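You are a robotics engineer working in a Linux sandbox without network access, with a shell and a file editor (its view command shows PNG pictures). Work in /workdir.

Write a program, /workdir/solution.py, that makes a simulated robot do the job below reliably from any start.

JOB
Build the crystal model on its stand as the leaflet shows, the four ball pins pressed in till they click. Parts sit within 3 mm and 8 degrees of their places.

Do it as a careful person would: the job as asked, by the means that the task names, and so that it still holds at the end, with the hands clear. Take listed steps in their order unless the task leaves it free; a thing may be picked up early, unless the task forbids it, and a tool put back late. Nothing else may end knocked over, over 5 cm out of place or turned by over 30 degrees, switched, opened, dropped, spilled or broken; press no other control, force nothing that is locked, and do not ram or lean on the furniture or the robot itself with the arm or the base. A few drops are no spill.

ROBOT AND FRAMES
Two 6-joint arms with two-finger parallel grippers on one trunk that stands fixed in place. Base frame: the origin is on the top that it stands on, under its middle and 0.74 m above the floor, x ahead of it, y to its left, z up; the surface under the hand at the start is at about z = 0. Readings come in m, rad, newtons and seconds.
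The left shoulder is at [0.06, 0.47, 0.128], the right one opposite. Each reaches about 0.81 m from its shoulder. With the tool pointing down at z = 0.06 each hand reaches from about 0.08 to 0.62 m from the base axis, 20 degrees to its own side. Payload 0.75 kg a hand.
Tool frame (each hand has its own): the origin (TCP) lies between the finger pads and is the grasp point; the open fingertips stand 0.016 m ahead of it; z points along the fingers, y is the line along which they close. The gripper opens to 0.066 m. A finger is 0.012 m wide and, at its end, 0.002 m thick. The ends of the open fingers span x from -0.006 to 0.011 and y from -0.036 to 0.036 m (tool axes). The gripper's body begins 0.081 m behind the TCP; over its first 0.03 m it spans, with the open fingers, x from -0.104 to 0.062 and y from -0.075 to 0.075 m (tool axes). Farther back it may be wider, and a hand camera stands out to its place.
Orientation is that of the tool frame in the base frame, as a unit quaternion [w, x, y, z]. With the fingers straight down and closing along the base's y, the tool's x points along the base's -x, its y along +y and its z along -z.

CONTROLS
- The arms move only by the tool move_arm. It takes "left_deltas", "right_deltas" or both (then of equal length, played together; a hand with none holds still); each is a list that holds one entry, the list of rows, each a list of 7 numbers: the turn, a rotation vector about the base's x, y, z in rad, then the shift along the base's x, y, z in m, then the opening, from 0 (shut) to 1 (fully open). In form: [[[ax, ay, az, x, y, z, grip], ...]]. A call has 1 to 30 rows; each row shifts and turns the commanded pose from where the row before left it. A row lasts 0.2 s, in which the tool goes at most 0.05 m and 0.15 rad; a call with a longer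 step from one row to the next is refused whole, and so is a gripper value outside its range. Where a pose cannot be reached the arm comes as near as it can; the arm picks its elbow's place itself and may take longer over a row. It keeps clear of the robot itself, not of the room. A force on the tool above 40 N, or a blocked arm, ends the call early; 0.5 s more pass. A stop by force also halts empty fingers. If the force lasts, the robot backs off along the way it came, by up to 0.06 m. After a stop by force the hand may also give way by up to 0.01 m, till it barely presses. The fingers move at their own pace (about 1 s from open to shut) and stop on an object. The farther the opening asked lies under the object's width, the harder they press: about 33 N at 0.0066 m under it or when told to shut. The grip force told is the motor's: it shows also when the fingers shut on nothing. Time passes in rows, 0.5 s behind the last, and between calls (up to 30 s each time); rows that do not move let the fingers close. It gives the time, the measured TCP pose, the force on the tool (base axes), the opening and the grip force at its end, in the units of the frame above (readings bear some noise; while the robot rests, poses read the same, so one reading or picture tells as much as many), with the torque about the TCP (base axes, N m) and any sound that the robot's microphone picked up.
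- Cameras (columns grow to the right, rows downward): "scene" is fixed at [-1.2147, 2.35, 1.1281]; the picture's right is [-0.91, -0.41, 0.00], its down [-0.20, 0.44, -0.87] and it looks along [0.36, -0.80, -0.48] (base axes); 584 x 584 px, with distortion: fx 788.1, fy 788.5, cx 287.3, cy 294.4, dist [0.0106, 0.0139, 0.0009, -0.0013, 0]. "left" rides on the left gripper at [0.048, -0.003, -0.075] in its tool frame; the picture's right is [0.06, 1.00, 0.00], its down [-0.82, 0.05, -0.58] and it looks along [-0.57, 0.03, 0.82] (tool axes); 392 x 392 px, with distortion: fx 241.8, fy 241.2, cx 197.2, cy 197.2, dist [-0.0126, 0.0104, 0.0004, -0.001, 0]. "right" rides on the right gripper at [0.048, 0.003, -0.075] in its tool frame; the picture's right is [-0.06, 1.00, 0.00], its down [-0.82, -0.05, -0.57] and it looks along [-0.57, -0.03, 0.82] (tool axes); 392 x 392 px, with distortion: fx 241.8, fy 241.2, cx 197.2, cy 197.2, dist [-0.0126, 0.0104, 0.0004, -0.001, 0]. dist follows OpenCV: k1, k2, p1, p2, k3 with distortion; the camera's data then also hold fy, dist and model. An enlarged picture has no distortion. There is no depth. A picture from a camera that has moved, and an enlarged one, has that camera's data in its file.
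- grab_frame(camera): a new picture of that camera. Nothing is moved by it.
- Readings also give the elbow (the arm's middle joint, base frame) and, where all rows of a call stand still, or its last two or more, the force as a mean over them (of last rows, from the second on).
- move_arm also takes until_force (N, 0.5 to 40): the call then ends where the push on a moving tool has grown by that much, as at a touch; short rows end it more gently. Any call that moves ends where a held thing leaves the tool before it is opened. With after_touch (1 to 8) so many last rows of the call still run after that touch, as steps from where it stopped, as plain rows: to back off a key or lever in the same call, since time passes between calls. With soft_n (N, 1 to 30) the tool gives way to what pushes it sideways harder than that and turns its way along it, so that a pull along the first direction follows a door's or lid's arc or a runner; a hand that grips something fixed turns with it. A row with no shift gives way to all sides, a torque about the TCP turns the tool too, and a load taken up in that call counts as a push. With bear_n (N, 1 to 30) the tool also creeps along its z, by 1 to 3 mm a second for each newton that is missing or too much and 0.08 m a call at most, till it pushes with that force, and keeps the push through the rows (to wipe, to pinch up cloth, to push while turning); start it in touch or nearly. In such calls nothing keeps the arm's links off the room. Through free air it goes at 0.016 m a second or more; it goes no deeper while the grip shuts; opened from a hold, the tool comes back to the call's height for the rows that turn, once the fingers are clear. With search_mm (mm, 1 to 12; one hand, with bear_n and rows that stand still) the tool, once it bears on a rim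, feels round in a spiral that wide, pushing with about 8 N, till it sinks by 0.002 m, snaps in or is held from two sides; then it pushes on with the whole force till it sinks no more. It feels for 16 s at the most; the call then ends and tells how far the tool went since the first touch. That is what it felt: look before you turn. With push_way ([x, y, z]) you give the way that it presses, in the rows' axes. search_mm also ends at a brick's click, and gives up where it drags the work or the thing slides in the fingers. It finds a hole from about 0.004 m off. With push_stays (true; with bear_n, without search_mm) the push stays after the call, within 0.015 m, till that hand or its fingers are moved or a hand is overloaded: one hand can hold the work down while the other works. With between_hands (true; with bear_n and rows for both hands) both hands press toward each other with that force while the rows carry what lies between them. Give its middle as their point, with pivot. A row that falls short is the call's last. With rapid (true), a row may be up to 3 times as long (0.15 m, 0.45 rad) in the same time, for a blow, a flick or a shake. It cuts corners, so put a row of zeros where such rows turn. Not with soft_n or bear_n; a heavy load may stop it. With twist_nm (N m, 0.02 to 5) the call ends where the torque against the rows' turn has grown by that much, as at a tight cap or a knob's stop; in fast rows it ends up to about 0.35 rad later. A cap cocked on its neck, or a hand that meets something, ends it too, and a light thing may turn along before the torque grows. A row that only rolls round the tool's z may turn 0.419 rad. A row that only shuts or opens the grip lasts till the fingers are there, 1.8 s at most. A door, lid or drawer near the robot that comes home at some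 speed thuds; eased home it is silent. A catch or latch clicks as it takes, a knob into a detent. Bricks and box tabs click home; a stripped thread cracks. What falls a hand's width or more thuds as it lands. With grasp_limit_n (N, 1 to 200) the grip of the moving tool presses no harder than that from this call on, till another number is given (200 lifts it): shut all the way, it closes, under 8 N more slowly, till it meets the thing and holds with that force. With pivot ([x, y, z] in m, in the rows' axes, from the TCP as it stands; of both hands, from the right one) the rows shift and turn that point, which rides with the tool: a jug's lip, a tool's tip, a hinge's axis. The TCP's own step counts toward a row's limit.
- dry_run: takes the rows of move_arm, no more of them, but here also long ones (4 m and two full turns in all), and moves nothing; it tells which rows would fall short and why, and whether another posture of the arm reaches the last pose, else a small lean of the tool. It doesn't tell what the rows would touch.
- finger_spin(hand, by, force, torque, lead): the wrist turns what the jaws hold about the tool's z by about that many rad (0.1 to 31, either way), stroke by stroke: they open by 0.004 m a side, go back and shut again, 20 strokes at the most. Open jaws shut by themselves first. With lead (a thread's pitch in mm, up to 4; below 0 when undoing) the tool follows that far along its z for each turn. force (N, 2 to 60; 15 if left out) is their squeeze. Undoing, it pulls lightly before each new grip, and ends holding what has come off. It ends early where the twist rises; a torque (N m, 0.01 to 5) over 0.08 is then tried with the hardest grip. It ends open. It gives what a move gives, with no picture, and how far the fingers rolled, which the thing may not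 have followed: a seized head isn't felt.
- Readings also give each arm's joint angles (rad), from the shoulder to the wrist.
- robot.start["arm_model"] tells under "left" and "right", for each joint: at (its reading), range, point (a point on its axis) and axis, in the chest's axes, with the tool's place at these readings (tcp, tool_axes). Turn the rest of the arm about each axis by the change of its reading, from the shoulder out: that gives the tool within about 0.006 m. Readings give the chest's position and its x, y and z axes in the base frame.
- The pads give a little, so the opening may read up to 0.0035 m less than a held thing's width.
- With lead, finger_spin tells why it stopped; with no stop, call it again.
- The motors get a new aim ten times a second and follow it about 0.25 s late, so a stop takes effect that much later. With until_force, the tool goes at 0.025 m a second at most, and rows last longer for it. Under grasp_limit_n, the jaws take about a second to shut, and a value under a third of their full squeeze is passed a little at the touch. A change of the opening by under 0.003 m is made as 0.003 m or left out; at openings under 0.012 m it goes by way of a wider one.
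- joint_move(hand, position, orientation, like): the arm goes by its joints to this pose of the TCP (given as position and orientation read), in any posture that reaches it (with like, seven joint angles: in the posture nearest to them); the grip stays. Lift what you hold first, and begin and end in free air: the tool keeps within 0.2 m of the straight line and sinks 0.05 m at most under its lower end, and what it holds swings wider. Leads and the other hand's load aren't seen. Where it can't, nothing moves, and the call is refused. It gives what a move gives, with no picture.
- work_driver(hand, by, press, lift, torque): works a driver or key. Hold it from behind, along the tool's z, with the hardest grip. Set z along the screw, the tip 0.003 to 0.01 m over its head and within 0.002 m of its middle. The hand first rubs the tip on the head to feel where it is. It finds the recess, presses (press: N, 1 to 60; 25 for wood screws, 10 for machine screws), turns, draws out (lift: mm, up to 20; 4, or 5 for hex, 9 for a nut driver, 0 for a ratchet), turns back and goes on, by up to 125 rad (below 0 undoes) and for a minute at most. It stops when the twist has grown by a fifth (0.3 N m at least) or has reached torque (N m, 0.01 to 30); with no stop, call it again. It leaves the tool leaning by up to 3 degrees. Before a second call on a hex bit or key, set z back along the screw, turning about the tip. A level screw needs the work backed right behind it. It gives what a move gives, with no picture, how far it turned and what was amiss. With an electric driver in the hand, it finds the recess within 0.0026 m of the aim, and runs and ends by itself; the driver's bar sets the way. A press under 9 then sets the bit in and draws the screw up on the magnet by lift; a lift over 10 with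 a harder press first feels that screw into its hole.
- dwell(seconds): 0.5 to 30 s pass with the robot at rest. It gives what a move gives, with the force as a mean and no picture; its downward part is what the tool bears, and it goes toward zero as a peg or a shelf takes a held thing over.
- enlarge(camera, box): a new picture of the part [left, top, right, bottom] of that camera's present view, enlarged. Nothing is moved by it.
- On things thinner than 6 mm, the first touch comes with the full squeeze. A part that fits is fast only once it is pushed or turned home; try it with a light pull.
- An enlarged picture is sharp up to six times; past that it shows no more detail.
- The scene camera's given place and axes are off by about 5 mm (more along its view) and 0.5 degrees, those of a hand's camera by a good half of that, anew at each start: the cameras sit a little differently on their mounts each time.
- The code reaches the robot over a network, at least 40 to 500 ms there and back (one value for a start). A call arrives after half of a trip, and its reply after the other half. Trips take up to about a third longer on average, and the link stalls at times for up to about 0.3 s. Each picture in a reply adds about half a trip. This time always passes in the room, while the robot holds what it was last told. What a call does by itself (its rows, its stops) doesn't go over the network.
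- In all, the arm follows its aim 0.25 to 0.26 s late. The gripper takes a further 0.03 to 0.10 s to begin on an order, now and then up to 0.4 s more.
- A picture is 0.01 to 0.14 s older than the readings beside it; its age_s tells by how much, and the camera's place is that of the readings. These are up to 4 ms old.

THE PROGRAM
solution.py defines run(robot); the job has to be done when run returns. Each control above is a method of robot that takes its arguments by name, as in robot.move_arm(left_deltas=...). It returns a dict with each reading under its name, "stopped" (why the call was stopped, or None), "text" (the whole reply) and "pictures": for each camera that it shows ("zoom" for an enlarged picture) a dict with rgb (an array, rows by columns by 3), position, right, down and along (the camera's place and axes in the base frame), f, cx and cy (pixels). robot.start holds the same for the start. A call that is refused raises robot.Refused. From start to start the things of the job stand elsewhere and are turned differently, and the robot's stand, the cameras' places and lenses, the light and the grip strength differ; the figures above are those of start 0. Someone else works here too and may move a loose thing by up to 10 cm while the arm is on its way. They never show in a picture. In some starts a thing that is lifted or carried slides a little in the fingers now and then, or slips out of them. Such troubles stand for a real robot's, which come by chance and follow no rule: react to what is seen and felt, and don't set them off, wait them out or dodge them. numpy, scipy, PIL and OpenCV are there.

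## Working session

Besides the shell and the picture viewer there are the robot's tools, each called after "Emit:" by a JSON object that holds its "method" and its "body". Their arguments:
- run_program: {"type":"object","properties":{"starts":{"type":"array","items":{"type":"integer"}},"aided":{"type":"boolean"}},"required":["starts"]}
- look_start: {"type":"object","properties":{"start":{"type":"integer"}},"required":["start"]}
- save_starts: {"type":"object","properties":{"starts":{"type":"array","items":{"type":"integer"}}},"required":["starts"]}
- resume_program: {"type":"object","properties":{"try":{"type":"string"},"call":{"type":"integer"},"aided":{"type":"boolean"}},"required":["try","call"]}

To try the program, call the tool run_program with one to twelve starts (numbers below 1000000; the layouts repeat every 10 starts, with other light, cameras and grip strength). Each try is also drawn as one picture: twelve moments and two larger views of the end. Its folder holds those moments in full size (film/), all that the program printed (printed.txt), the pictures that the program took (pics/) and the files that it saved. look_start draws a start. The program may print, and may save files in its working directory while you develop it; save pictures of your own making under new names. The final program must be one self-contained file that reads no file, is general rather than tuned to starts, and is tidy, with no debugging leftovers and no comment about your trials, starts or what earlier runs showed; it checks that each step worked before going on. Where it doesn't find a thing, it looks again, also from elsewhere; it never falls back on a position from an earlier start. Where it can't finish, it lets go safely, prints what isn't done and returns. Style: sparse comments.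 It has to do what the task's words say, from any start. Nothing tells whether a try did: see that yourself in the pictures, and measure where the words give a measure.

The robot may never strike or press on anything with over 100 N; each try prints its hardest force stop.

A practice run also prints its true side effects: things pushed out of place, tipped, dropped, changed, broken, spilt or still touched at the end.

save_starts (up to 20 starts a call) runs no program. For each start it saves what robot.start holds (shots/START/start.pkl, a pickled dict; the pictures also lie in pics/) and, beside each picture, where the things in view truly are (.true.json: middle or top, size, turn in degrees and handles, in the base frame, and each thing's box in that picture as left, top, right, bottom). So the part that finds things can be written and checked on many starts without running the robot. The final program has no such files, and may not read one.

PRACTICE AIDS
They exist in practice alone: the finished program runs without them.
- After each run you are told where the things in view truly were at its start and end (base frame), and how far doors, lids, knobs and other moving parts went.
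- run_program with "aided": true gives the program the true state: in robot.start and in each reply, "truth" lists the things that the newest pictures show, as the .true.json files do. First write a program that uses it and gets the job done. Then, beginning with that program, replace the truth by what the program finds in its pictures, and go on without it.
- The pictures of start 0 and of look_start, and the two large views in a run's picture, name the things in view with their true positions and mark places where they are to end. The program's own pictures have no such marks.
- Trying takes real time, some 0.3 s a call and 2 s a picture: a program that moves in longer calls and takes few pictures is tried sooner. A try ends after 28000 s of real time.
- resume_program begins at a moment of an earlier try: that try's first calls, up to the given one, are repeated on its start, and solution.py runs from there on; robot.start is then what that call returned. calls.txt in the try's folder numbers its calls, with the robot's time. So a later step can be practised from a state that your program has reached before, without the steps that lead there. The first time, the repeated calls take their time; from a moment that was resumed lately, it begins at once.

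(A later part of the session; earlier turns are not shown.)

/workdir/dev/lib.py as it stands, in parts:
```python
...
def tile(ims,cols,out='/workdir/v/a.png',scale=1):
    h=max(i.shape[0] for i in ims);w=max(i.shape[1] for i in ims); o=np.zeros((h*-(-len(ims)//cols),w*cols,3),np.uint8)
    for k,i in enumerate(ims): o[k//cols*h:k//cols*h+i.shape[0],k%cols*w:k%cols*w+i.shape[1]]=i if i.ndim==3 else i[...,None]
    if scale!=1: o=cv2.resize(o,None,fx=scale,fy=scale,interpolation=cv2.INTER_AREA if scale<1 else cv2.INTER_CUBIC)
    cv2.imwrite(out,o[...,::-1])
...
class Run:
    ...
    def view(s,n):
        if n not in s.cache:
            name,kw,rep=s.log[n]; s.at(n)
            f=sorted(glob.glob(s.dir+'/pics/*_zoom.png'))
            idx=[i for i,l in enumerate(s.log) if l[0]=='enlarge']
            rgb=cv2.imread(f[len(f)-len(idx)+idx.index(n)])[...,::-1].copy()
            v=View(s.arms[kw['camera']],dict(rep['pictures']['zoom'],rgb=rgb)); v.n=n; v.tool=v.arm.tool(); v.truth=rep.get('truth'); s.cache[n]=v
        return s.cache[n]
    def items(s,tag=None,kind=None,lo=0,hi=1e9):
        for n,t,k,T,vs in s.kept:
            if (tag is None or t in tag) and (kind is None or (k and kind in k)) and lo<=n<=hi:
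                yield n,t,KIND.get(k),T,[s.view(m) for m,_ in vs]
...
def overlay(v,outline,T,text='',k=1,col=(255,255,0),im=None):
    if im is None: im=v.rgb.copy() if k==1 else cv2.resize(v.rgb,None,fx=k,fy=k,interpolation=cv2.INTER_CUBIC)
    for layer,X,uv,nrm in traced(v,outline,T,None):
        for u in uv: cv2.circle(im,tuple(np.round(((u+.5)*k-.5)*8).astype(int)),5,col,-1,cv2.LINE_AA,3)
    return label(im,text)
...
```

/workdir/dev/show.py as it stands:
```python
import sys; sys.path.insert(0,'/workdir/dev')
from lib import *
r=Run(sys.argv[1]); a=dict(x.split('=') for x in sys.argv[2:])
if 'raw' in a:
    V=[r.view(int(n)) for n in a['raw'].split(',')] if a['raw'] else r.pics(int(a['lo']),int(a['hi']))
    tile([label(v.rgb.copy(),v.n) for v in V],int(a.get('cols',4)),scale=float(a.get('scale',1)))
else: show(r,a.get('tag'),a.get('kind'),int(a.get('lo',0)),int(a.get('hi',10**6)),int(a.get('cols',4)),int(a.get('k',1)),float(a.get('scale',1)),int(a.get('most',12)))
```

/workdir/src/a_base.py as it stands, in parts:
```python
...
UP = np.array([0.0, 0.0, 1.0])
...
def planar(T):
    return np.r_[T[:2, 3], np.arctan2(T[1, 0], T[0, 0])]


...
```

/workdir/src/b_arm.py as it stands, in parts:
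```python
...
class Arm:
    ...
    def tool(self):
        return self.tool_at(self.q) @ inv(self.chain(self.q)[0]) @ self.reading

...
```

```bash
cd /workdir && cat src/b_arm.py && cat dev/lib.py
```

```text
# ---------------------------------------------------------------- arms

UPPER_ARM, FOREARM, HAND = np.array([0.05955, 0.0, 0.3]), 0.3, 0.19974
WRIST_TO_TOOL = np.array([[0.0, 0, 1], [0, 1, 0], [-1, 0, 0]])
Q_LOW = np.array([-2.0, -1.3, 0.5, -2.6, 0.3, -2.98])
Q_HIGH = np.array([2.0, 1.17, 2.92, 2.6, 2.1, 2.98])
SAG = np.array([0, 0.0028, 0.0017, 0.011, 0.011, 0.0])           # rad per N m of gravity
GIVE = np.array([0, 0.004, 0.0027, 0.015, 0.015, 0.0])           # rad per N m of a push
FRICTION = np.array([0.003, 0.016, 0.007, 0.003, 0.003, 0.003])  # rad by which a joint trails its command
FULL_GAP = 0.066
# Spread of the calibration: joint offsets, joint flex, base turn and shift, camera turn and shift.
CAL_SPREAD = np.r_[0.03, 0.03, 0.03, 0.08, 0.08, 0.08, 1e-4, 0.003, 0.005, 0.01, 0.01, 0.01,
                   0.02, 0.02, 0.002, 0.015, 0.015, 0.01, [0.006] * 3, [0.004] * 3]


class Halt(Exception):
    """A step cannot go on as planned."""
    place = None


class Missing(Halt):
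    """A part is no longer at the place where it was."""

    def __init__(self, place):
        super().__init__("a part has gone from its place")
        self.place = place


def camera_pose(picture):
    return pose(picture["position"], rot(rotvec(np.array([picture[axis] for axis in ("right", "down", "along")]).T)))


class Arm:
    def __init__(self, robot, side):
        model = robot.start["arm_model"][side]
        self.robot, self.side = robot, side
        self.shoulder = np.add(robot.start["chest position"], model["point"][1])
        self.sign = np.sign(model["axis"][0][2])
        self.cal, self.origin, self.friction = np.zeros(len(CAL_SPREAD)), np.eye(4), FRICTION
        self.grip, self.cast = 1.0, (0.0, 0.0)
        self.held = self.hold = None
        self.clicked = False
        self.read(robot.start)
        self.mount = inv(self.reading) @ camera_pose(robot.start["pictures"][side])
        self.sync()

    def read(self, reply):
        w, x, y, z = reply[self.side + "_orientation"]
        self.reading = pose(reply[self.side + "_position"], Rotation.from_quat([x, y, z, w]).as_matrix())
        self.q = np.delete(reply[self.side + "_joint angles"], 2)
        self.gap = reply[self.side + "_finger_gap"]
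        self.force = np.array(reply[self.side + "_force"])

    def sync(self):
        self.command, self.in_step = self.q - SAG * self.gravity(self.q), False

    def chain(self, q):
        """The nominal tool pose, and a point on each joint's axis with that axis."""
        q, s = np.asarray(q, float), self.sign
        waist = about(2, s * q[..., 0])
        elbow = self.shoulder + waist @ about(1, q[..., 1]) @ UPPER_ARM
        fore = waist @ about(1, q[..., 1] + q[..., 2] - np.pi / 2) @ about(0, s * q[..., 3])
        wrist = elbow + FOREARM * fore[..., 0]
        hand = fore @ about(1, q[..., 4]) @ about(0, s * q[..., 5])
        shoulder = np.broadcast_to(self.shoulder, elbow.shape)
        points = np.stack([shoulder, shoulder, elbow, wrist, wrist, wrist], -2)
        axes = np.stack([s * waist[..., 2], waist[..., 1], waist[..., 1], s * fore[..., 0], fore[..., 1],
                         s * hand[..., 0]], -2)
        return pose(wrist + HAND * hand[..., 0], hand @ WRIST_TO_TOOL), points, axes

    def gravity(self, q):
        T, points, axes = self.chain(q)
        shoulder, elbow, wrist = points[..., 1, :], points[..., 2, :], points[..., 3, :]
        torque = np.zeros(np.shape(q))
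        for joints, mass, centre in ((2, 0.79, 0.3 * shoulder + 0.7 * elbow), (3, 0.8, 0.45 * elbow + 0.55 * wrist),
                                     (6, 0.75, apply(T, [-0.02, 0, -0.1]))):
            moment = np.cross(centre[..., None, :] - points, -9.81 * mass * UP)
            torque[..., :joints] += np.sum(moment * axes, -1)[..., :joints]
        return torque

    def base(self):
        return self.origin @ pose(self.shoulder + self.cal[15:18], rot(self.cal[12:15])) @ pose(-self.shoulder)

    def bend(self, q):
        return self.cal[:6] + self.cal[6:12] * self.gravity(q)

    def tool_at(self, q):
        return self.base() @ self.chain(q + self.bend(q))[0]

    def tool(self):
        return self.tool_at(self.q) @ inv(self.chain(self.q)[0]) @ self.reading

    def camera_at(self, q, reading):
        return self.tool_at(q) @ pose(self.cal[21:24], rot(self.cal[18:21])) @ inv(self.chain(q)[0]) @ reading

    def camera_twists(self, q):
        """How each calibration value turns and shifts the camera, about the base's origin."""
        T, points, axes = self.chain(q + self.bend(q))

        def turns(axes, points):
            return np.c_[axes, np.cross(points, axes)]

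        joints, still = turns(axes, points), np.zeros((3, 3))
        return np.r_[joints, joints * self.gravity(q)[:, None], turns(np.eye(3), self.shoulder),
                     np.c_[still, np.eye(3)], turns(T[:3, :3].T, T[:3, 3]), np.c_[still, T[:3, :3].T]].T

    def joints_for(self, T):
        """Joint readings at which the tool truly has the pose T, and whether they are usable."""
        T, s = inv(self.base()) @ T, self.sign
        w = T[..., :3, 3] - HAND * T[..., :3, 2] - self.shoulder
        upper, crook, d = norm(UPPER_ARM), np.arctan2(UPPER_ARM[0], UPPER_ARM[2]), norm(w)
        yaw = np.arctan2(w[..., 1], w[..., 0])
        lift = angle(w, UP) - np.arccos(np.clip((upper ** 2 + d * d - FOREARM ** 2) / (2 * upper * d), -1, 1)) - crook
        elbow = np.arccos(np.clip((d * d - upper ** 2 - FOREARM ** 2) / (2 * upper * FOREARM), -1, 1)) + crook
        fore = about(2, yaw) @ about(1, lift + elbow - np.pi / 2)
        M = np.swapaxes(fore, -1, -2) @ T[..., :3, :3] @ WRIST_TO_TOOL.T
        true = np.stack([s * yaw, lift, elbow, s * np.arctan2(M[..., 1, 0], -M[..., 2, 0]),
                         np.arccos(np.clip(M[..., 0, 0], -1, 1)), s * np.arctan2(M[..., 0, 1], M[..., 0, 2])], -1)
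        q = true - self.bend(true - self.cal[:6])
        return q, np.all((q > Q_LOW) & (q < Q_HIGH), -1)

    def rows(self, moves):
        return {self.side + "_deltas": [[[*map(float, move), float(self.grip)] for move in moves]]}

    def send(self, moves):
        for i in range(0, len(moves), 30):
            try:
                reply = self.robot.move_arm(**self.rows(moves[i:i + 30]))
                self.read(reply)
                self.clicked |= "snap" in reply["text"] or "click" in reply["text"]
                trouble = reply["stopped"] or "out of reach" in reply["text"] and "out of reach"
            except self.robot.Refused as refusal:
                trouble = f"refused, {refusal}"
            if trouble:
                self.sync()
                raise Halt(f"the {self.side} arm's move ended early: {trouble}")

    def can_follow(self, path):
        qs = between([self.command, *path], 30 // len(path))
        try:
            return "fall short" not in self.robot.dry_run(**self.rows(deltas(self.chain(qs)[0])))["text"]
        except self.robot.Refused:
            return False

    def follow(self, path, step=0.035, free=True):
        """Moves through joint readings, with commands that lead them by the sag and the friction."""
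        fine = between([self.q, *path], 24)
        run = np.r_[0, np.cumsum(self.row_shares(fine, step))]
        marks = np.linspace(0, run[-1], int(np.ceil(run[-1])) + 1)
        if run[-1] > 0.5:
            marks = np.unique(np.r_[marks, 0.35 * marks[1], run[-1] - marks[1] * np.array([0.45, 0.15, 0.04])])
        aims = np.stack([np.interp(marks, run, joint) for joint in fine.T], -1)
        ways = np.clip(np.diff(aims, axis=0) / np.diff(marks)[:, None] * run[-1] / 0.002, -1, 1)
        self.steer(aims[1:] - SAG * self.gravity(aims[1:]) + ways * self.friction)
        miss = self.q - path[-1]
        if np.abs(miss).max() > 0.08:
            self.sync()
            raise Halt(f"the {self.side} arm fell short")
        if free:
            self.friction = np.clip(self.friction - 0.12 * ways[-1] * miss * self.in_step, FRICTION / 2, 2 * FRICTION)
            self.command = self.command + (0.5 if self.in_step else 1) * miss
            self.in_step = True

    def row_shares(self, qs, step):
        moves = deltas(self.chain(qs)[0])
        return np.maximum.reduce([norm(moves[:, 3:]) / step, norm(moves[:, :3]) / min(0.14, 4 * step),
                                  np.abs(np.diff(qs, axis=0)).max(1) / (5 * step)]) + 1e-9

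    def steer(self, commands):
        commands = np.r_[[self.command], commands]
        counts = np.ceil(self.row_shares(commands, 0.047) * 0.97).astype(int)
        rows = [np.linspace(a, b, n, endpoint=False) for a, b, n in zip(commands, commands[1:], counts)]
        self.command = commands[-1]
        self.send(np.r_[deltas(self.chain(np.concatenate(rows + [commands[-1:]]))[0]), np.zeros((1, 6))])

    def straight(self, start, end, n=4):
        return self.joints_for(np.array([nudged(start, k * offset(end, start) / n) for k in range(1, n + 1)]))[0]

    def glide(self, T, step=0.012, free=True):
        self.follow(self.straight(self.tool(), T), step, free)

    def settle(self, T, point=(0, 0, 0), within=0.0007):
        """Corrects the pose until a point of the tool is over its aim."""
        for _ in range(6):
            miss = apply(self.tool(), point) - apply(T, point)
            if norm(miss * [1, 1, 0.4]).max() < within:
                break
            self.glide(T)
            within *= 1.12

    def has_lost(self):
        return self.held and self.gap < max(self.held.width - 0.0055, 0.0015)

    def set_gap(self, gap):
        self.grip = np.clip(gap / FULL_GAP, 0, 1)
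        self.send(np.zeros((2, 6)))

    def push_down(self, point):
        """Winds up the soft joints, step by step, for a straight push at a point of the tool till something clicks."""
        T, joints, axes = self.chain(self.q + self.bend(self.q))
        start, levers = self.command, np.sum(np.cross(apply(T, point) - joints, -UP) * axes, 1)
        for force in range(4, 48, 4):
            if self.clicked or norm(self.force) > 37:
                break
            self.steer([start + force * levers * GIVE])
            note("push", force, self.force, (self.chain(self.q + self.bend(self.q))[0] - T)[:3, 3] * 1000)  #D
        self.steer([start])


def between(knots, n):
    return np.concatenate([np.linspace(a, b, n, endpoint=False) for a, b in zip(knots, knots[1:])] + [knots[-1:]])


def deltas(T):
    return np.c_[rotvec(T[1:, :3, :3] @ np.swapaxes(T[:-1, :3, :3], 1, 2)), np.diff(T[:, :3, 3], axis=0)]
import glob,pickle,sys,time
for f in sorted(glob.glob('/workdir/src/*.py')): exec(compile(open(f).read(),f,'exec'))
np.set_printoptions(precision=2,suppress=True,linewidth=200)
def unpack(p): return dict(p,rgb=cv2.imdecode(p['rgb'],1))
class Fake: pass
def load(run):
    log=pickle.load(open(f'/workdir/runs/{run}/log.pkl','rb')); r=Fake(); r.start=log[0][2]
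    arms={s:Arm(r,s) for s in('left','right')}; views=[]
    for n,(name,kw,rep) in enumerate(log):
        if name=='move_arm':
            for a in arms.values(): a.read(rep)
        if name=='enlarge' and kw['camera']!='scene':
            v=View(arms[kw['camera']],unpack(rep['pictures']['zoom'])); v.truth=rep.get('truth'); v.n=n; views.append(v)
    for a in arms.values():
        V=[v for v in views if v.arm is a][:13]
        if V: a.cast=colour_cast(V)
    return arms,views,log
def tile(ims,cols,out='/workdir/v/a.png',scale=1):
    h=max(i.shape[0] for i in ims);w=max(i.shape[1] for i in ims); o=np.zeros((h*-(-len(ims)//cols),w*cols,3),np.uint8)
    for k,i in enumerate(ims): o[k//cols*h:k//cols*h+i.shape[0],k%cols*w:k%cols*w+i.shape[1]]=i if i.ndim==3 else i[...,None]
    if scale!=1: o=cv2.resize(o,None,fx=scale,fy=scale,interpolation=cv2.INTER_AREA if scale<1 else cv2.INTER_CUBIC)
    cv2.imwrite(out,o[...,::-1])
def dots(im,uv,col=(255,255,0),k=1):
    for u in np.reshape(uv,(-1,2)):
        x,y=np.round((u+.5)*k-.5).astype(int)
        if 0<=x<im.shape[1] and 0<=y<im.shape[0]: im[y,x]=col
    return im
def label(im,t):
    cv2.putText(im,str(t),(2,12),0,.42,(255,255,0),1); return im
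def grey(a,lo,hi): return np.clip((np.nan_to_num(a,nan=lo)-lo)/(hi-lo)*255,0,255).astype(np.uint8)
def note(*a,keep=None):
    if VERB[0]: print(*a)
VERB=[False]
KIND={k.name:k for k in KINDS}
class Run:
    def __init__(s,run):
        s.dir=glob.glob(f'/workdir/runs/*{run}')[-1]
        s.log,s.kept,s.state=pickle.load(open(s.dir+'/log.pkl','rb'))
        r=Fake(); r.start=s.log[0][2]
        if 'arm_model' not in r.start or not r.start['pictures']: r.start=s.state['start']
        s.arms={k:Arm(r,k) for k in('left','right')}
        for k,a in s.arms.items(): a.cal,a.origin,a.cast=s.state['arms'][k]
        s.cache={}
    def at(s,n):
        for m in range(n,-1,-1):
            if 'left_position' in s.log[m][2]:
                for a in s.arms.values(): a.read(s.log[m][2])
                return
    def view(s,n):
        if n not in s.cache:
            name,kw,rep=s.log[n]; s.at(n)
            f=sorted(glob.glob(s.dir+'/pics/*_zoom.png'))
            idx=[i for i,l in enumerate(s.log) if l[0]=='enlarge']
            rgb=cv2.imread(f[len(f)-len(idx)+idx.index(n)])[...,::-1].copy()
            v=View(s.arms[kw['camera']],dict(rep['pictures']['zoom'],rgb=rgb)); v.n=n; v.tool=v.arm.tool(); v.truth=rep.get('truth'); s.cache[n]=v
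        return s.cache[n]
    def items(s,tag=None,kind=None,lo=0,hi=1e9):
        for n,t,k,T,vs in s.kept:
            if (tag is None or t in tag) and (kind is None or (k and kind in k)) and lo<=n<=hi:
                yield n,t,KIND.get(k),T,[s.view(m) for m,_ in vs]
    def pics(s,lo,hi): return [s.view(n) for n in range(lo,min(hi+1,len(s.log))) if s.log[n][0]=='enlarge']
def overlay(v,outline,T,text='',k=1,col=(255,255,0),im=None):
    if im is None: im=v.rgb.copy() if k==1 else cv2.resize(v.rgb,None,fx=k,fy=k,interpolation=cv2.INTER_CUBIC)
    for layer,X,uv,nrm in traced(v,outline,T,None):
        for u in uv: cv2.circle(im,tuple(np.round(((u+.5)*k-.5)*8).astype(int)),5,col,-1,cv2.LINE_AA,3)
    return label(im,text)
def show(r,tag=None,kind=None,lo=0,hi=1e9,cols=4,k=1,scale=1,most=12):
    ims=[overlay(vs[-1],kd.outline if kd else stand_outline,T,f'{n} {t}',k) for n,t,kd,T,vs in r.items(tag,kind,lo,hi)]
    tile(ims[:most],cols,scale=scale)
```

```bash
cd /workdir/dev && cat > t.py <<'E'
from lib import *
import re, collections
for s in (50,51,53,58):
    r=Run(f'013_start{s}')
    c=collections.Counter()
    for n,(name,kw,rep) in enumerate(r.log):
        if name=='dry_run':
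            c[(list(kw)[0][:5],re.sub(r'[-\d.]+','#',rep['text'])[:230])]+=1
    print(s)
    for k,v in c.most_common(8): print('  ',v,k)
r=Run('013_start53')
for n in (567,568,685): print(r.log[n][2]['text'][:600])
E
python3 t.py
```

```text
50
   13 ('left_', 'every row is in reach')
   13 ('left_', 'left hand would fall short: row #, #, #, #, #, #, #, #, #, #, #, #, #, #, #, #, #, #, #, #, # (row #: the arm would meet the other arm; short by # m and # rad; another posture of the arm reaches the last pose)')
   10 ('right', 'every row is in reach')
   8 ('left_', 'left hand would fall short: row #, #, #, #, #, #, #, #, #, #, #, #, #, #, #, #, #, #, #, #, #, # (row #: the arm would meet the other arm; short by # m and # rad; another posture of the arm reaches the last pose)')
   2 ('left_', 'left hand would fall short: row #, #, #, #, #, #, #, #, #, #, #, #, #, #, #, #, #, #, #, #, #, # (row #: the arm would meet the other arm; short by # m and # rad; no clear posture reaches the last pose from here; it does with the ')
   1 ('left_', "left hand would fall short: row #, #, #, #, #, #, #, #, # (row #: the arm would meet the robot's body; short by # m and # rad; no clear posture reaches the last pose from here; it does with the tool turned by [#, #, #] rad about t")
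   1 ('left_', "left hand would fall short: row #, #, #, #, #, #, # (row #: the arm would meet the robot's body; short by # m and # rad; no clear posture reaches the last pose from here; it does with the tool turned by [#, #, #] rad about the bas")
   1 ('left_', "left hand would fall short: row #, #, #, #, #, #, #, # (row #: the arm would meet the robot's body; short by # m and # rad; no clear posture reaches the last pose from here; it does with the tool turned by [#, #, #] rad about the ")
51
   54 ('right', "right hand would fall short: row #, #, #, #, # (row #: the arm would meet the robot's body; short by # m and # rad; no clear posture reaches the last pose from here)")
   53 ('right', "right hand would fall short: row #, #, #, # (row #: the arm would meet the robot's body; short by # m and # rad; no clear posture reaches the last pose from here)")
   44 ('right', "right hand would fall short: row #, #, #, #, #, #, #, #, #, #, #, #, #, #, # (row #: the arm would meet the robot's body; short by # m and # rad; no clear posture reaches the last pose from here)")
   44 ('right', "right hand would fall short: row #, #, #, #, #, #, #, #, #, #, #, #, #, #, #, # (row #: the arm would meet the robot's body; short by # m and # rad; no clear posture reaches the last pose from here)")
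   41 ('right', "right hand would fall short: row #, #, #, #, #, #, #, #, # (row #: the arm would meet the robot's body; short by # m and # rad; no clear posture reaches the last pose from here)")
   36 ('right', "right hand would fall short: row #, #, #, #, #, #, #, #, #, #, #, #, #, #, #, #, # (row #: the arm would meet the robot's body; short by # m and # rad; no clear posture reaches the last pose from here)")
   32 ('right', 'right hand would fall short: row #, #, #, #, #, #, #, #, #, #, #, #, #, #, #, #, #, #, #, #, #, # (row #: the arm would meet the other arm; short by # m and # rad; no clear posture reaches the last pose from here; it does with the')
   32 ('right', "right hand would fall short: row #, #, #, #, #, #, #, #, #, #, #, #, #, # (row #: the arm would meet the robot's body; short by # m and # rad; no clear posture reaches the last pose from here)")
53
   31 ('left_', 'left hand would fall short: row #, #, #, #, #, #, #, #, #, #, #, #, #, #, #, #, #, #, #, #, #, #, # (row #: the arm would meet the other arm; short by # m and # rad; no clear posture reaches the last pose from here; it does with t')
   12 ('left_', 'every row is in reach')
   12 ('right', 'every row is in reach')
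   8 ('left_', 'left hand would fall short: row #, #, #, #, #, #, #, #, #, #, #, #, #, #, #, #, #, #, #, #, #, # (row #: the arm would meet the other arm; short by # m and # rad; no clear posture reaches the last pose from here; it does with the ')
   4 ('left_', 'left hand would fall short: row #, #, #, #, #, #, #, #, #, #, #, #, #, #, #, #, #, #, #, #, #, #, # (row #: the arm would meet the other arm; short by # m and # rad; no clear posture reaches the last pose from here)')
   2 ('left_', 'left hand would fall short: row #, #, #, #, #, #, #, #, #, #, #, #, #, #, #, #, #, #, #, #, # (row #: the arm would meet the other arm; short by # m and # rad; no clear posture reaches the last pose from here; it does with the too')
   2 ('left_', 'left hand would fall short: row #, #, #, #, #, #, #, #, #, #, #, #, #, #, #, # (row #: the arm would meet the other arm; short by # m and # rad; another posture of the arm reaches the last pose)')
   2 ('left_', 'left hand would fall short: row #, #, #, #, #, #, #, #, #, #, #, #, #, #, #, #, #, #, #, #, #, # (row #: the arm would meet the other arm; short by # m and # rad; no clear posture reaches the last pose from here)')
58
   27 ('right', 'every row is in reach')
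   21 ('right', 'right hand would fall short: row #, #, #, #, #, #, #, #, #, #, #, #, #, #, #, #, #, #, #, #, #, # (row #: the arm would meet the other arm; short by # m and # rad; no clear posture reaches the last pose from here; it does with the')
   17 ('left_', 'every row is in reach')
   17 ('right', "right hand would fall short: row #, #, #, #, #, #, #, #, #, #, #, #, #, #, #, # (row #: the arm would meet the robot's body; short by # m and # rad; no clear posture reaches the last pose from here)")
   14 ('right', "right hand would fall short: row #, #, #, #, #, # (row #: the arm would meet the robot's body; short by # m and # rad; no clear posture reaches the last pose from here)")
   13 ('right', "right hand would fall short: row #, #, #, #, #, #, #, #, # (row #: the arm would meet the robot's body; short by # m and # rad; no clear posture reaches the last pose from here)")
   9 ('right', "right hand would fall short: row #, #, #, #, #, #, #, #, #, # (row #: the arm would meet the robot's body; short by # m and # rad; no clear posture reaches the last pose from here)")
   9 ('right', "right hand would fall short: row #, #, #, #, #, #, #, #, #, #, #, #, #, #, # (row #: the arm would meet the robot's body; short by # m and # rad; no clear posture reaches the last pose from here)")
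left hand would fall short: row 10, 11, 12, 13, 14, 15, 16, 17, 18, 19, 20, 21, 22, 23, 24, 25, 26, 27, 28, 29, 30 (row 10: the arm would meet the other arm; short by 0.08 m and 0.314 rad; no clear posture reaches the last pose from here; it does with the tool turned by [-0.14, -0.506, 0.017] rad about the base axes)
left hand would fall short: row 16, 17, 18, 19, 20, 21, 22, 23, 24, 25, 26, 27, 28, 29, 30 (row 16: the arm would meet the other arm; short by 0.008 m and 0.017 rad; no clear posture reaches the last pose from here; it does with the tool turned by [-0.244, 0.035, -0.07] rad about the base axes)
left hand would fall short: row 8, 9, 10, 11, 12, 13, 14, 15, 16, 17, 18, 19, 20, 21, 22, 23, 24, 25, 26, 27, 28, 29, 30 (row 8: the arm would meet the other arm; short by 0.029 m and 0.017 rad; no clear posture reaches the last pose from here; it does with the tool turned by [-0.349, -0.384, 0.105] rad about the base axes)
```

```bash
cd /workdir/dev && cat > t.py <<'E'
from lib import *
ims=[]
for s in (50,51,58):
    r=Run(f'013_start{s}')
    print(s, 'stand', planar(r.state['stand']))
    for n,T in r.state['loose']: print('   ',n,T[:3,3]*1000,T[:3,2])
    print('  fitted',[(n[:3],np.round(T[:3,3]*1000).astype(int).tolist()) for n,T in r.state['fitted'] if 'pin' in n or 'tube' in n])
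    it=list(r.items(['inspect']))
    n,t,k,T,vs=it[-1]
    ims+= [overlay(v,k.outline,T,f'{s} {n}') for v in vs[:2]]
tile(ims,3)
E
python3 t.py
```

```text
50 stand [0.3  0.07 0.17]
    green bead [225.08 428.49  24.81] [0. 0. 1.]
    green bead [419.22 420.85  23.64] [0. 0. 1.]
    red bead [435.02 254.57  18.84] [0. 0. 1.]
    white frame [ 397.81 -294.51   22.89] [0.01 0.   1.  ]
    green bead [382.37 262.06  22.64] [-0.02  0.01  1.  ]
    green bead [284.02 382.27  23.75] [-0.    0.01  1.  ]
    black tube [ 357.15 -279.05   17.66] [ 0. -1. -0.]
  fitted [('gre', [0, 0, 90]), ('bal', [0, -50, 90]), ('bal', [0, 50, 90]), ('bal', [-50, 0, 90]), ('bal', [50, 0, 90]), ('bla', [-50, -50, 86]), ('bla', [-50, 50, 86]), ('bla', [50, -50, 86])]
51 stand [ 0.29 -0.04  0.15]
    green bead [316.85 427.56  16.59] [0. 0. 1.]
    green bead [248.86 255.27  24.35] [0. 0. 1.]
    green bead [ 93.41 349.38  16.75] [0. 0. 1.]
    green bead [484.85  41.95  17.67] [-0. -0.  1.]
    red bead [337.42 338.06  22.76] [0.01 0.01 1.  ]
    black tube [ 304.66 -257.62   37.76] [-0.02 -0.    1.  ]
    black tube [ 424.65 -258.4    38.61] [-0.02 -0.01  1.  ]
    black tube [ 364.51 -258.16   37.34] [-0.   -0.01  1.  ]
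    black tube [ 244.55 -257.26   37.  ] [-0.01  0.    1.  ]
    white frame [ 389.03 -393.5    23.75] [ 0.01 -0.01  1.  ]
    ball pin [ 182.43 -405.83   15.54] [-0.29  0.95  0.13]
  fitted [('gre', [0, 0, 90]), ('bal', [0, -50, 90]), ('bal', [0, 50, 90]), ('bal', [-50, 0, 90])]
58 stand [ 0.38  0.06 -0.03]
    green bead [ 67.67 319.25  15.48] [0. 0. 1.]
    green bead [487.6  454.88  24.  ] [0. 0. 1.]
    green bead [224.54 336.41  24.43] [0. 0. 1.]
    green bead [514.8  343.34  16.98] [0. 0. 1.]
    red bead [202.4  498.52  14.98] [ 0.02 -0.01  1.  ]
    black tube [ 259.39 -159.65   37.41] [-0.   -0.01  1.  ]
    black tube [ 439.86 -159.43   38.51] [-0.03 -0.03  1.  ]
    black tube [ 380.01 -159.41   37.88] [-0.03 -0.03  1.  ]
    black tube [ 320.56 -159.29   36.65] [-0.03 -0.02  1.  ]
    white frame [ 405.07 -295.17   23.05] [0.01 0.   1.  ]
    ball pin [ 122.29 -362.75   14.88] [-0.96 -0.23  0.14]
  fitted [('gre', [0, 0, 90]), ('bal', [0, 50, 90]), ('bal', [0, -50, 90]), ('bal', [-50, 0, 90])]
```

View /workdir/v/a.png

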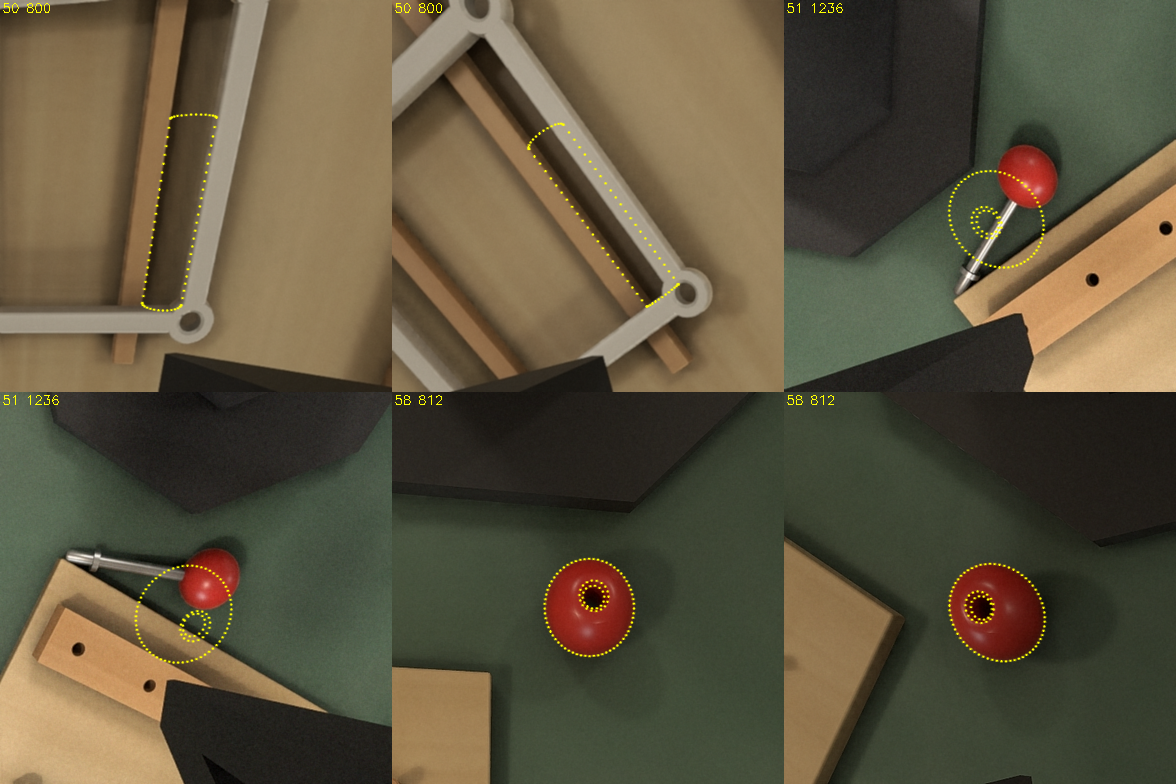

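```bash
cd /workdir && awk '/==== black tube 4/{f=1} f' runs/013_start50/notes.txt | grep -v -E "bore|shaft|red ball|refused|held fit|hold True" | cut -c1-150 | head -64; grep stock runs/013_start50/notes.txt | head -4
```

```text
498 ==== black tube 4
503 inspect black tube [ 312.52 -159.96 38.81] [-0. 0.01 1. ] 0.651
510 plan right 0.379 0.0069 lean 3.78 [-0.07 -0. -1. ] [ 4.25 0. 21.96] 0.032 [0.26 0.01 0.09] 0
513 last look 0.737 [-1.21 11.88 -0.06 -0.09 -0.18 0.12]
516 gripped 12.9 [-5.16 1.52 -1.37 -0.35 -0.68 -1. ] [-3.2 -3.8 2.5]
517 ==== black tube 4
521 hover stand 0.88 108 {'brass': 11, 'wood': 48, 'light': 36} [-0.62 -0.59 3.21 0.88 -0.05 0.2 ]
532 entered [[-0.08 -0.48 -0.11]] [ 7.2 17.5 11.6]
533 HALT the black tube did not go on
533 ==== black tube 4
537 hover stand 0.836 61 {'brass': 3, 'wood': 36, 'light': 12} [ 0.36 -0.13 -0.97 0.05 0.58 -0.21]
542 entered [[ 0.49 -0.02 -13.44]] [ 8.8 22.5 6.1]
543 down 0 [ 6.07 2.44 -4.91 0.71 0.08 2.87] [1.6 4.4 4.6]
546 seated 0.934 76 [-0.6 -1.5 -0. -0.01 0.25 -0.03]
546 ==== black tube 3
550 inspect black tube [ 252.46 -160.08 39.2 ] [-0. 0. 1.] 0.855
562 plan right 0.728 0.181 lean 19.5 [-0.33 -0. -0.94] [ 9.29 0. 20.93] 0.032 [0.36 0.03 0.09] 0
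565 last look 0.908 [ 4.1 4.07 0.01 0.58 0.19 -0.23]
569 gripped 12.9 [ 2.47 -2.25 -0.33 -0.21 0.3 0.08] [-0.7 0.7 0.3]
570 ==== black tube 3
574 hover stand 0.944 72 {'brass': 9, 'wood': 19, 'light': 40} [-0.37 -0.34 -0.18 0.07 -0.83 -0.07]
578 HALT the right arm fell short
578 ==== black tube 3
584 put down [ 0.16 -0.1 0.03] [-0.23 2.5 6.42 -0.96 0.8 0.42] [-0.2 0.8 5.6]
586 ==== black tube 3
590 inspect black tube [ 158.27 -105.47 31.38] [ 0. -0.01 1. ] 0.678
592 plan left 0.489 0.081 lean 9.66 [-0.18 0. -0.98] [ 6.38 -0. 21.7 ] 0.032 [0.34 0.13 0.09] 0
596 last look 0.763 [-1.97 0.66 0.01 -0.05 -0. -1.4 ]
601 gripped 12.5 [-2.26 0.27 -3. -0.55 -0.47 2.06] [-2.3 12.2 -0.6]
602 ==== black tube 3
606 hover stand 0.966 89 {'brass': 15, 'wood': 33, 'light': 38} [ 0.47 -0.51 -0.83 -1.06 0.77 0.18]
612 entered [[ 0.76 1.19 -11.65]] [ 1.6 -4.3 5.3]
613 down 0 [-1.18 2.33 9.78 0.44 0. 1.82] [ 1.5 -1.7 4.7]
616 seated 0.947 76 [-0.01 -0.78 -0. -0.12 -1.26 -0.64]
616 ==== black tube 2
621 inspect black tube [ 372.33 -159.68 37.92] [-0.01 0.02 1. ] 0.579
633 plan right 0.718 0.173 lean 18.9 [-0.33 -0. -0.94] [ 9.28 0. 20.93] 0.032 [0.36 0.03 0.09] 0
636 last look 0.671 [ 4.98 17.09 -0.21 0.21 -0.05 1.24]
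640 gripped 12.5 [-3.59 -2.02 3.66 -0.27 -1.19 -0.54] [-0.6 -0.2 5.2]
641 ==== black tube 2
645 hover stand 0.932 74 {'brass': 7, 'wood': 24, 'light': 38} [-0.16 -1.03 3.12 0.96 -0.32 0.23]
650 entered [[ 0.64 0.53 -12.4 ]] [12.7 19.5 5.6]
651 down 0 [ 4.21 -9.23 -2.97 1.54 -0.14 3.48] [2.4 2.4 4.2]
654 seated 0.93 57 [-1.69 0.04 0. -0.43 -1.38 -0.85]
654 ==== black tube 1
658 inspect black tube [ 437.71 -281.73 18.33] [ 0.01 -1. 0. ] 0.659
658 HALT no way was found to take a black tube to the stand
658 ==== black tube 1
662 inspect black tube [ 436.95 -280.84 16.86] [ 0. -1. -0.01] 0.496
662 HALT no way was found to take a black tube to the stand
662 ==== black tube 1
666 inspect black tube [ 437.07 -280.71 17.27] [-0. -1. -0.05] 0.464
666 HALT no way was found to take a black tube to the stand
666 ==== black tube 1
670 inspect black tube [ 436.94 -281.07 17.56] [ 0. -1. -0.01] 0.483
670 HALT no way was found to take a black tube to the stand
670 ==== black tube 1
674 inspect black tube [ 437.06 -281. 16.84] [ 0. -1. -0.01] 0.478
674 HALT no way was found to take a black tube to the stand
674 ==== black tube 1
678 inspect black tube [ 437.15 -281.01 17.5 ] [-0. -1. -0.05] 0.456
678 HALT no way was found to take a black tube to the stand
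678 ==== black tube 1
682 inspect black tube [ 437.25 -281.08 17.58] [-0. -1. -0.05] 0.444
82 stock {'black tube': 4, 'ball pin': 4, 'white frame': 1}
82 stock {'green bead': -1}
211 stock {}
690 stock {}
```

```bash
cd /workdir && awk '/==== ball pin 4/{f=1} f' runs/013_start58/notes.txt | grep -v -E "bore|shaft|red ball|refused|held fit|hold True|push|====" | cut -c1-150 | head -74; grep "red ball" runs/013_start58/notes.txt | head -8
```

```text
310 inspect ball pin [ 185.61 -175.66 15.45] [0.91 0.41 0.1 ] 1
328 plan right 1.93 1.53 lean 11.2 [-0.97 0. -0.26] [3. 0. 9.] 0.048 [0.13 0. 0.01] 0
331 last look 1 [ 0. -0. 0. 0.07 0.51 -0.88]
334 gripped 28.1 [-1.6 3.65 4.7 -0.3 -0.16 -1.64] [0. 5.8 7.6]
336 held axis 0.903 0.309
336 hold False [-0. 0. -0. -0.7 -0.11 -0.87]
338 held axis 0.935 0.284
338 hold False [-0. 0. 0. 0.08 0.03 0.28]
340 put down [0.13 0. 0.01] [ 1.5 -3.24 3.55 -0.55 0.91 0.43] [0.4 3.3 4.2]
346 inspect ball pin [133.51 -3.6 14.4 ] [0.6 0.78 0.16] 1
348 plan left 2.55 1.58 lean 37.3 [-0.71 0. -0.71] [3. 0. 9.] 0.048 [0.39 0.11 0.09] 0
352 last look 1 [ 0. 0. 0. -0.31 -0.51 0.02]
355 gripped 27.7 [-1.99 -0.75 0. -0.11 -0.85 1.4 ] [-3.5 8.8 2.7]
357 held axis 0.935 0.658
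359 stand 0.855 172 {'brass': 51, 'wood': 54, 'light': 42} [ 0.88 1.01 -0.15 -0.3 -0. -0.36]
360 held axis 0.867 0.63
362 held axis 0.774 0.727
363 hover stand 0.68 97 {'brass': 16, 'wood': 25, 'light': 25} [-0.56 0.83 0.25 0.32 0.17 0.66]
366 held axis 0.774 0.625
368 held axis 0.9 0.542
368 entered [[-0.39 0.22 -8.11]] [-2.4 0.9 8. ]
369 down 0 [-15.41 3.9 10.21 0.34 -1.75 5.54] [ 0. 1.4 12. ]
374 pin top 1 [-0.1 -1.9 5.24]
381 CALL ['heard: snap']
384 seated 0.943 53 [ 0. 0. -0. 0.17 -1.34 0.45]
389 inspect ball pin [ 259.38 -214.63 88.91] [0. 0. 1.] 0.875
393 plan right 0.316 0.0291 lean 7.77 [-0.12 0. -0.99] [ 3. -0. 3.] 0.048 [0.38 0.01 0.09] 0
396 last look 0.984 [ 0. 0. 0. 0.06 0.71 -0.39]
399 gripped 24.8 [-1.59 4.42 -2.69 -0.39 0.92 -0.98] [0.2 1.2 5. ]
401 HALT the fingers missed the ball pin
405 inspect ball pin [ 228.52 -233.63 24.63] [0. 0.99 0.13] 0
405 HALT a part has gone from its place
411 stock {'ball pin': 1}
415 inspect ball pin [ 201.91 -379.22 15.29] [-0.36 0.93 0.12] 0.784
456 plan right 7.87 7.19 lean 44.5 [-0.61 -0. -0.79] [ 3. -0. 11.5] 0.039 [0.38 0.01 0.09] 0
459 last look 0.969 [ 0. -0. 0. 0.21 0.81 -0.55]
462 gripped 28.1 [ 1.44 -2.42 -2.56 -0.39 -0.76 0.32] [0.5 3.6 5.8]
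464 held axis 0.941 0.685
466 stand 0.938 145 {'brass': 43, 'wood': 58, 'light': 35} [-0.51 0.26 0.29 -0.25 -0.46 -0.11]
467 held axis 0.971 0.62
469 held axis 0.939 0.687
470 hover stand 0.733 86 {'brass': 24, 'wood': 30, 'light': 9} [ 0.35 0.96 -2.43 -0.44 -0.63 -0.25]
472 held axis 0.941 0.606
474 held axis 0.941 0.609
474 entered [[-0.32 1.42 -6.16]] [2.7 2.5 8.1]
475 down 0 [10.33 -2.99 -4.1 -0.37 0.97 6.05] [1.5 3.1 8.6]
480 pin top 0.844 [ 0.33 -0.86 6.34]
486 CALL ['heard: snap']
489 seated 0.833 60 [ 0. -0. -0. 0.31 -1.13 -0. ]
493 inspect ball pin [ 122.22 -362.85 14.22] [-0.96 -0.24 0.12] 0.975
495 HALT no way was found to take a ball pin to the stand
499 inspect ball pin [ 258.92 -214.82 89.37] [ 0.01 -0.01 1. ] 0.695
509 plan right 0.892 0.388 lean 28.1 [-0.52 -0. -0.85] [3. 0. 3.] 0.048 [0.33 0.06 0.09] 0
512 last look 1 [ 0. 0. 0. -0.1 0.03 -1.65]
516 gripped 25.9 [ 1.38 -2.49 -1.97 -0.3 -0.1 0.67] [-4.2 -7.2 -0.4]
518 held axis 0.903 0.265
518 hold False [ 0. 0. 0. -0.83 -0.19 0.64]
519 held axis 0.903 0.263
519 hold False [ 0. 0. 0. -0.96 -0.25 0.95]
521 stand 0.856 125 {'brass': 10, 'wood': 46, 'light': 51} [-0.69 1.55 0.95 0.2 0.34 0.07]
523 stand 0.866 127 {'brass': 24, 'wood': 51, 'light': 35} [-0.84 0.08 1.04 0.23 0.53 0.14]
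524 held axis 0.774 0.278
524 hold False [ 0. 0. 0. 0.31 0.15 -0.69]
525 held axis 0.806 0.357
525 hold False [ 0. 0. 0. 0.29 0.07 -0.56]
526 held axis 0.806 0.287
526 hold False [ 0. 0. 0. 0.02 0.06 -0.1 ]
528 held axis 0.933 0.104
528 hold False [-0. 0. 0. -0.03 0.27 -0.79]
530 put down [ 0.08 -0.09 0.07] [ 6.02 3.06 6.62 -0.09 -0.32 1.14] [-1.1 1.2 8.9]
536 inspect ball pin [ 84.97 -90.8 68.04] [0.03 0.52 0.85] 0.0312
536 HALT a part has gone from its place
542 stock {}
546 inspect ball pin [ 88.74 -101.13 15.41] [ 0.07 -0.99 0.15] 0.935
82 red ball [0.28 0.17 0.01] 0.0249
82 red ball [0.2 0.5 0.01] 0.0351
82 red ball [ 0.26 -0.22 0.09] 0.199
82 red ball [ 0.23 -0.23 0.02] 0.143
82 red ball [ 0.19 -0.18 0.01] 0.232
82 red ball [ 0.2 -0.38 0.01] 0.206
415 red ball [ 0.12 -0.36 0.01] 0.23
536 red ball [ 0.09 -0.1 0.02] 0.398
```

```bash
cd /workdir && for s in 50 51 53 58; do grep -E "====|plan|gripped" runs/013_start$s/notes.txt | awk '/====/{k=$3$4} /plan/{p=$0} /gripped/{n=split(p,a,"[][]"); print k, "depth[" a[4] "]", "gap", $3, "miss", $7,$8,$9}'; done | sort | awk '{print}' | cut -c1-90 | column -c 200; python3 dev/show.py 013_start58 raw=336,338,396,403,518,519,526,528 scale=0.75
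```

```text
bash: column: command not found
```

View /workdir/v/a.png

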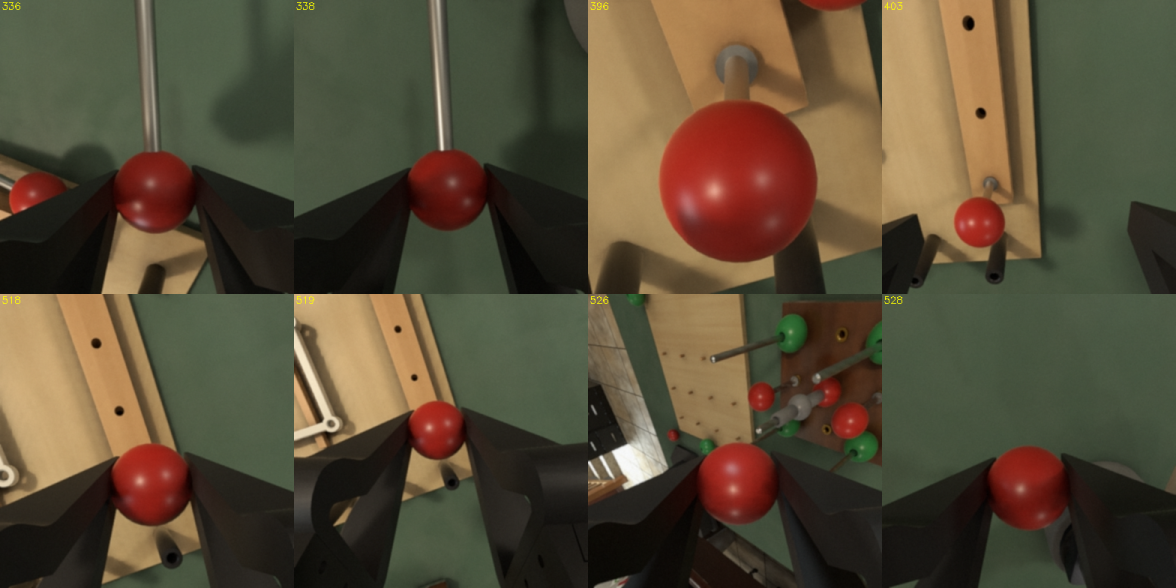

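```bash
cd /workdir && for s in 50 51 53 58; do grep -E "====|plan|gripped" runs/013_start$s/notes.txt | awk '/====/{k=$3$4} /plan/{p=$0} /gripped/{n=split(p,a,"[][]"); m=split(a[4],d," "); printf "%s d%.0f g%s;\n", substr(k,1,6), d[3], $3}'; done | sort | tr '\n' ' '; cd dev; cat > t.py <<'E'
from lib import *
r=Run('013_start58')
for n in (512,518,519,526):
    v=r.view(n); print(n, v.tool[:3,:3].T@UP, v.tool[:3,3], v.eye, v.T[:3,2])
for n,t,k,T,vs in r.items(None,None,495,520): print(n,t,T[:3,2],T[:3,3])
E
python3 t.py; grep -n "def fit_part" -A22 ../src/e_find.py;  grep -n "def fit_held" -A42 ../src/e_find.py
```

```text
ballpi d12 g27.6; ballpi d12 g27.6; ballpi d12 g28.1; ballpi d14 g28.1; ballpi d3 g24.8; ballpi d3 g25.9; ballpi d3 g26; ballpi d6 g27.7; ballpi d9 g27.4; ballpi d9 g27.4; ballpi d9 g27.4; ballpi d9 g27.6; ballpi d9 g27.7; ballpi d9 g27.7; ballpi d9 g27.7; ballpi d9 g27.7; ballpi d9 g27.7; ballpi d9 g27.7; ballpi d9 g27.8; ballpi d9 g27.8; ballpi d9 g28.1; ballpi d9 g28.1; ballpi d9 g28.4; ballpi d9 g28; blackt d20 g12.8; blackt d20 g12.8; blackt d20 g12.8; blackt d21 g12.5; blackt d21 g12.6; blackt d21 g12.9; blackt d22 g12.5; blackt d22 g12.6; blackt d22 g12.6; blackt d22 g12.9; greenb d3 g31; greenb d6 g28.9; greenb d6 g30.4; greenb d6 g31.2; greenb d6 g31.4; greenb d6 g31.4; greenb d6 g31.5; greenb d6 g31.6; greenb d6 g31.7; greenb d6 g31.7; greenb d6 g31.7; greenb d6 g31.8; greenb d6 g31.8; greenb d6 g31.9; greenb d6 g32; greenb d6 g32; greenb d6 g32; greenb d9 g32; greysp d27 g11.6; greysp d28 g11.8; greysp d28 g11.8; greysp d28 g11.9; redbea d6 g28.4; redbea d6 g28; redbea d9 g28.1; redbea d9 g28.1; redbea d9 g28; whitef d9 g6.8; 512 [ 0.45  0.13 -0.88] [ 0.27 -0.19  0.13] [ 0.27 -0.2   0.22] [-0.06  0.16 -0.99]
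518 [ 0.45  0.13 -0.88] [ 0.26 -0.21  0.13] [ 0.27 -0.22  0.22] [-0.06  0.16 -0.99]
519 [ 0.45  0.13 -0.88] [ 0.26 -0.21  0.13] [ 0.27 -0.22  0.22] [-0.06  0.16 -0.99]
526 [-0.1 -0.7 -0.7] [ 0.42 -0.02  0.25] [ 0.48 -0.08  0.3 ] [-0.65  0.57 -0.5 ]
499 inspect [ 0.01 -0.01  1.  ] [ 0.26 -0.21  0.09]
512 last [0.29 0.8  0.52] [ 0.26 -0.21  0.09]
518 hold [0.29 0.8  0.52] [ 0.26 -0.21  0.13]
519 hold [0.29 0.8  0.52] [ 0.26 -0.21  0.13]
125:def fit_part(views, kind, T, turn, shift, solids=NOTHING):
126-    """Fits a part that may have turned and shifted about so far from the pose T."""
127-    if kind.layer not in RADIUS:
128-        return Fit(kind.outline, T, views, [min(turn, 0.08)] * 3 + [shift] * 3, 1.5 * shift, solids)
129-    return Fit(lambda eye: kind.outline(eye)[:1], T, views, [1e-4] * 3 + [shift] * 3, 1.5 * shift, solids)
130-
131-
132-def aimed(T, axis):
133-    return pose(T[:3, 3], swing(T[:3, 2], axis) @ T[:3, :3])
134-
135-
136-def fit_held(view, kind, T, grip, cone):
137-    """The pose of a part that may have slid or turned about the grip, and whether it shows clearly."""
138-    if kind.layer not in RADIUS:
139-        turns = cone * np.array([0, -0.25, 0.25, -0.5, 0.5, -0.8, 0.8])
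140-        fits = [fit_part([view], kind, grip @ pose(R=about(1, turn)) @ inv(grip) @ T, 0.06, 0.003) for turn in turns]
141-        fit = max(fits, key=lambda fit: fit.support - 0.3 * norm(offset(fit.T, T)[:3]))
142-        fit = fit_part([view], kind, fit.T, 0.03, 0.001)
143-        note("held fit", fit.support, fit.points, np.array([f.support for f in fits]))  #D
144-        return (fit.T, True) if fit.support > 0.55 else (T, False)
145-    fit = fit_part([view], kind, T, 0, 0.008 * cone)
146-    if fit.support < 0.45:
147-        return T, False
136:def fit_held(view, kind, T, grip, cone):
137-    """The pose of a part that may have slid or turned about the grip, and whether it shows clearly."""
138-    if kind.layer not in RADIUS:
139-        turns = cone * np.array([0, -0.25, 0.25, -0.5, 0.5, -0.8, 0.8])
140-        fits = [fit_part([view], kind, grip @ pose(R=about(1, turn)) @ inv(grip) @ T, 0.06, 0.003) for turn in turns]
141-        fit = max(fits, key=lambda fit: fit.support - 0.3 * norm(offset(fit.T, T)[:3]))
142-        fit = fit_part([view], kind, fit.T, 0.03, 0.001)
143-        note("held fit", fit.support, fit.points, np.array([f.support for f in fits]))  #D
144-        return (fit.T, True) if fit.support > 0.55 else (T, False)
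145-    fit = fit_part([view], kind, T, 0, 0.008 * cone)
146-    if fit.support < 0.45:
147-        return T, False
148-    axis, score = axis_of([view], kind, fit.T[:3, 3], T[:3, 2], cone)
149-    note("held axis", fit.support, score)  #D
150-    return (aimed(fit.T, axis), True) if score > 0.38 else (fit.T, False)
151-
152-
153-def facing(views, X, n=6):
154-    """The nearest pictures that show a point."""
155-    showing = [view for view in views if view.sees(view.project(X + 0.012 * globe(12))).any()]
156-    return sorted(showing, key=lambda view: norm(view.eye - X) / view.f)[:n]
157-
158-
159-def sleeve_guesses(views, kind, low, high):
160-    """Poses of spindles or tubes, standing or lying, wherever their colour shows in a top view."""
161-    peaks = []
162-    for z in (0.04, 0.015):
163-        image, X = top_view(views, kind.layer, z, low, high)
164-        image = np.nan_to_num(image, nan=np.nanmax(image)).astype(np.float32)
165-        raised = cv2.morphologyEx(image, cv2.MORPH_TOPHAT, cv2.getStructuringElement(cv2.MORPH_ELLIPSE, (19, 19)))
166-        raised = cv2.GaussianBlur(cv2.erode(raised, np.ones((3, 3))), (0, 0), 2)
167-        tops = (raised == cv2.dilate(raised, np.ones((15, 15)))) & (raised > 0.06)
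168-        peaks += list(X[tops][np.argsort(-raised[tops])[:25]])
169-    return peaks
170-
171-
172-def sleeve_at(views, kind, X, solids):
173-    lying, shifts = circle(60), np.r_[CENTRE, 0.003 * circle(6)]
174-    poses = [pointing(X * [1, 1, 0] + shifts + (level + kind.foot) * UP, UP) for level in (0, TRAY_TOP, DECK)]
175-    poses += [pointing(X * [1, 1, 0] + along * lying + (level + max(kind.ball, kind.stem)) * UP,
176-                       unit(lying + 13 * kind.ball * UP))
177-              for level in (0, TRAY_TOP, DECK) for along in (0, 0.008, 0.016, 0.024)]
178-    poses, views = np.concatenate(poses), facing(views, X)
```

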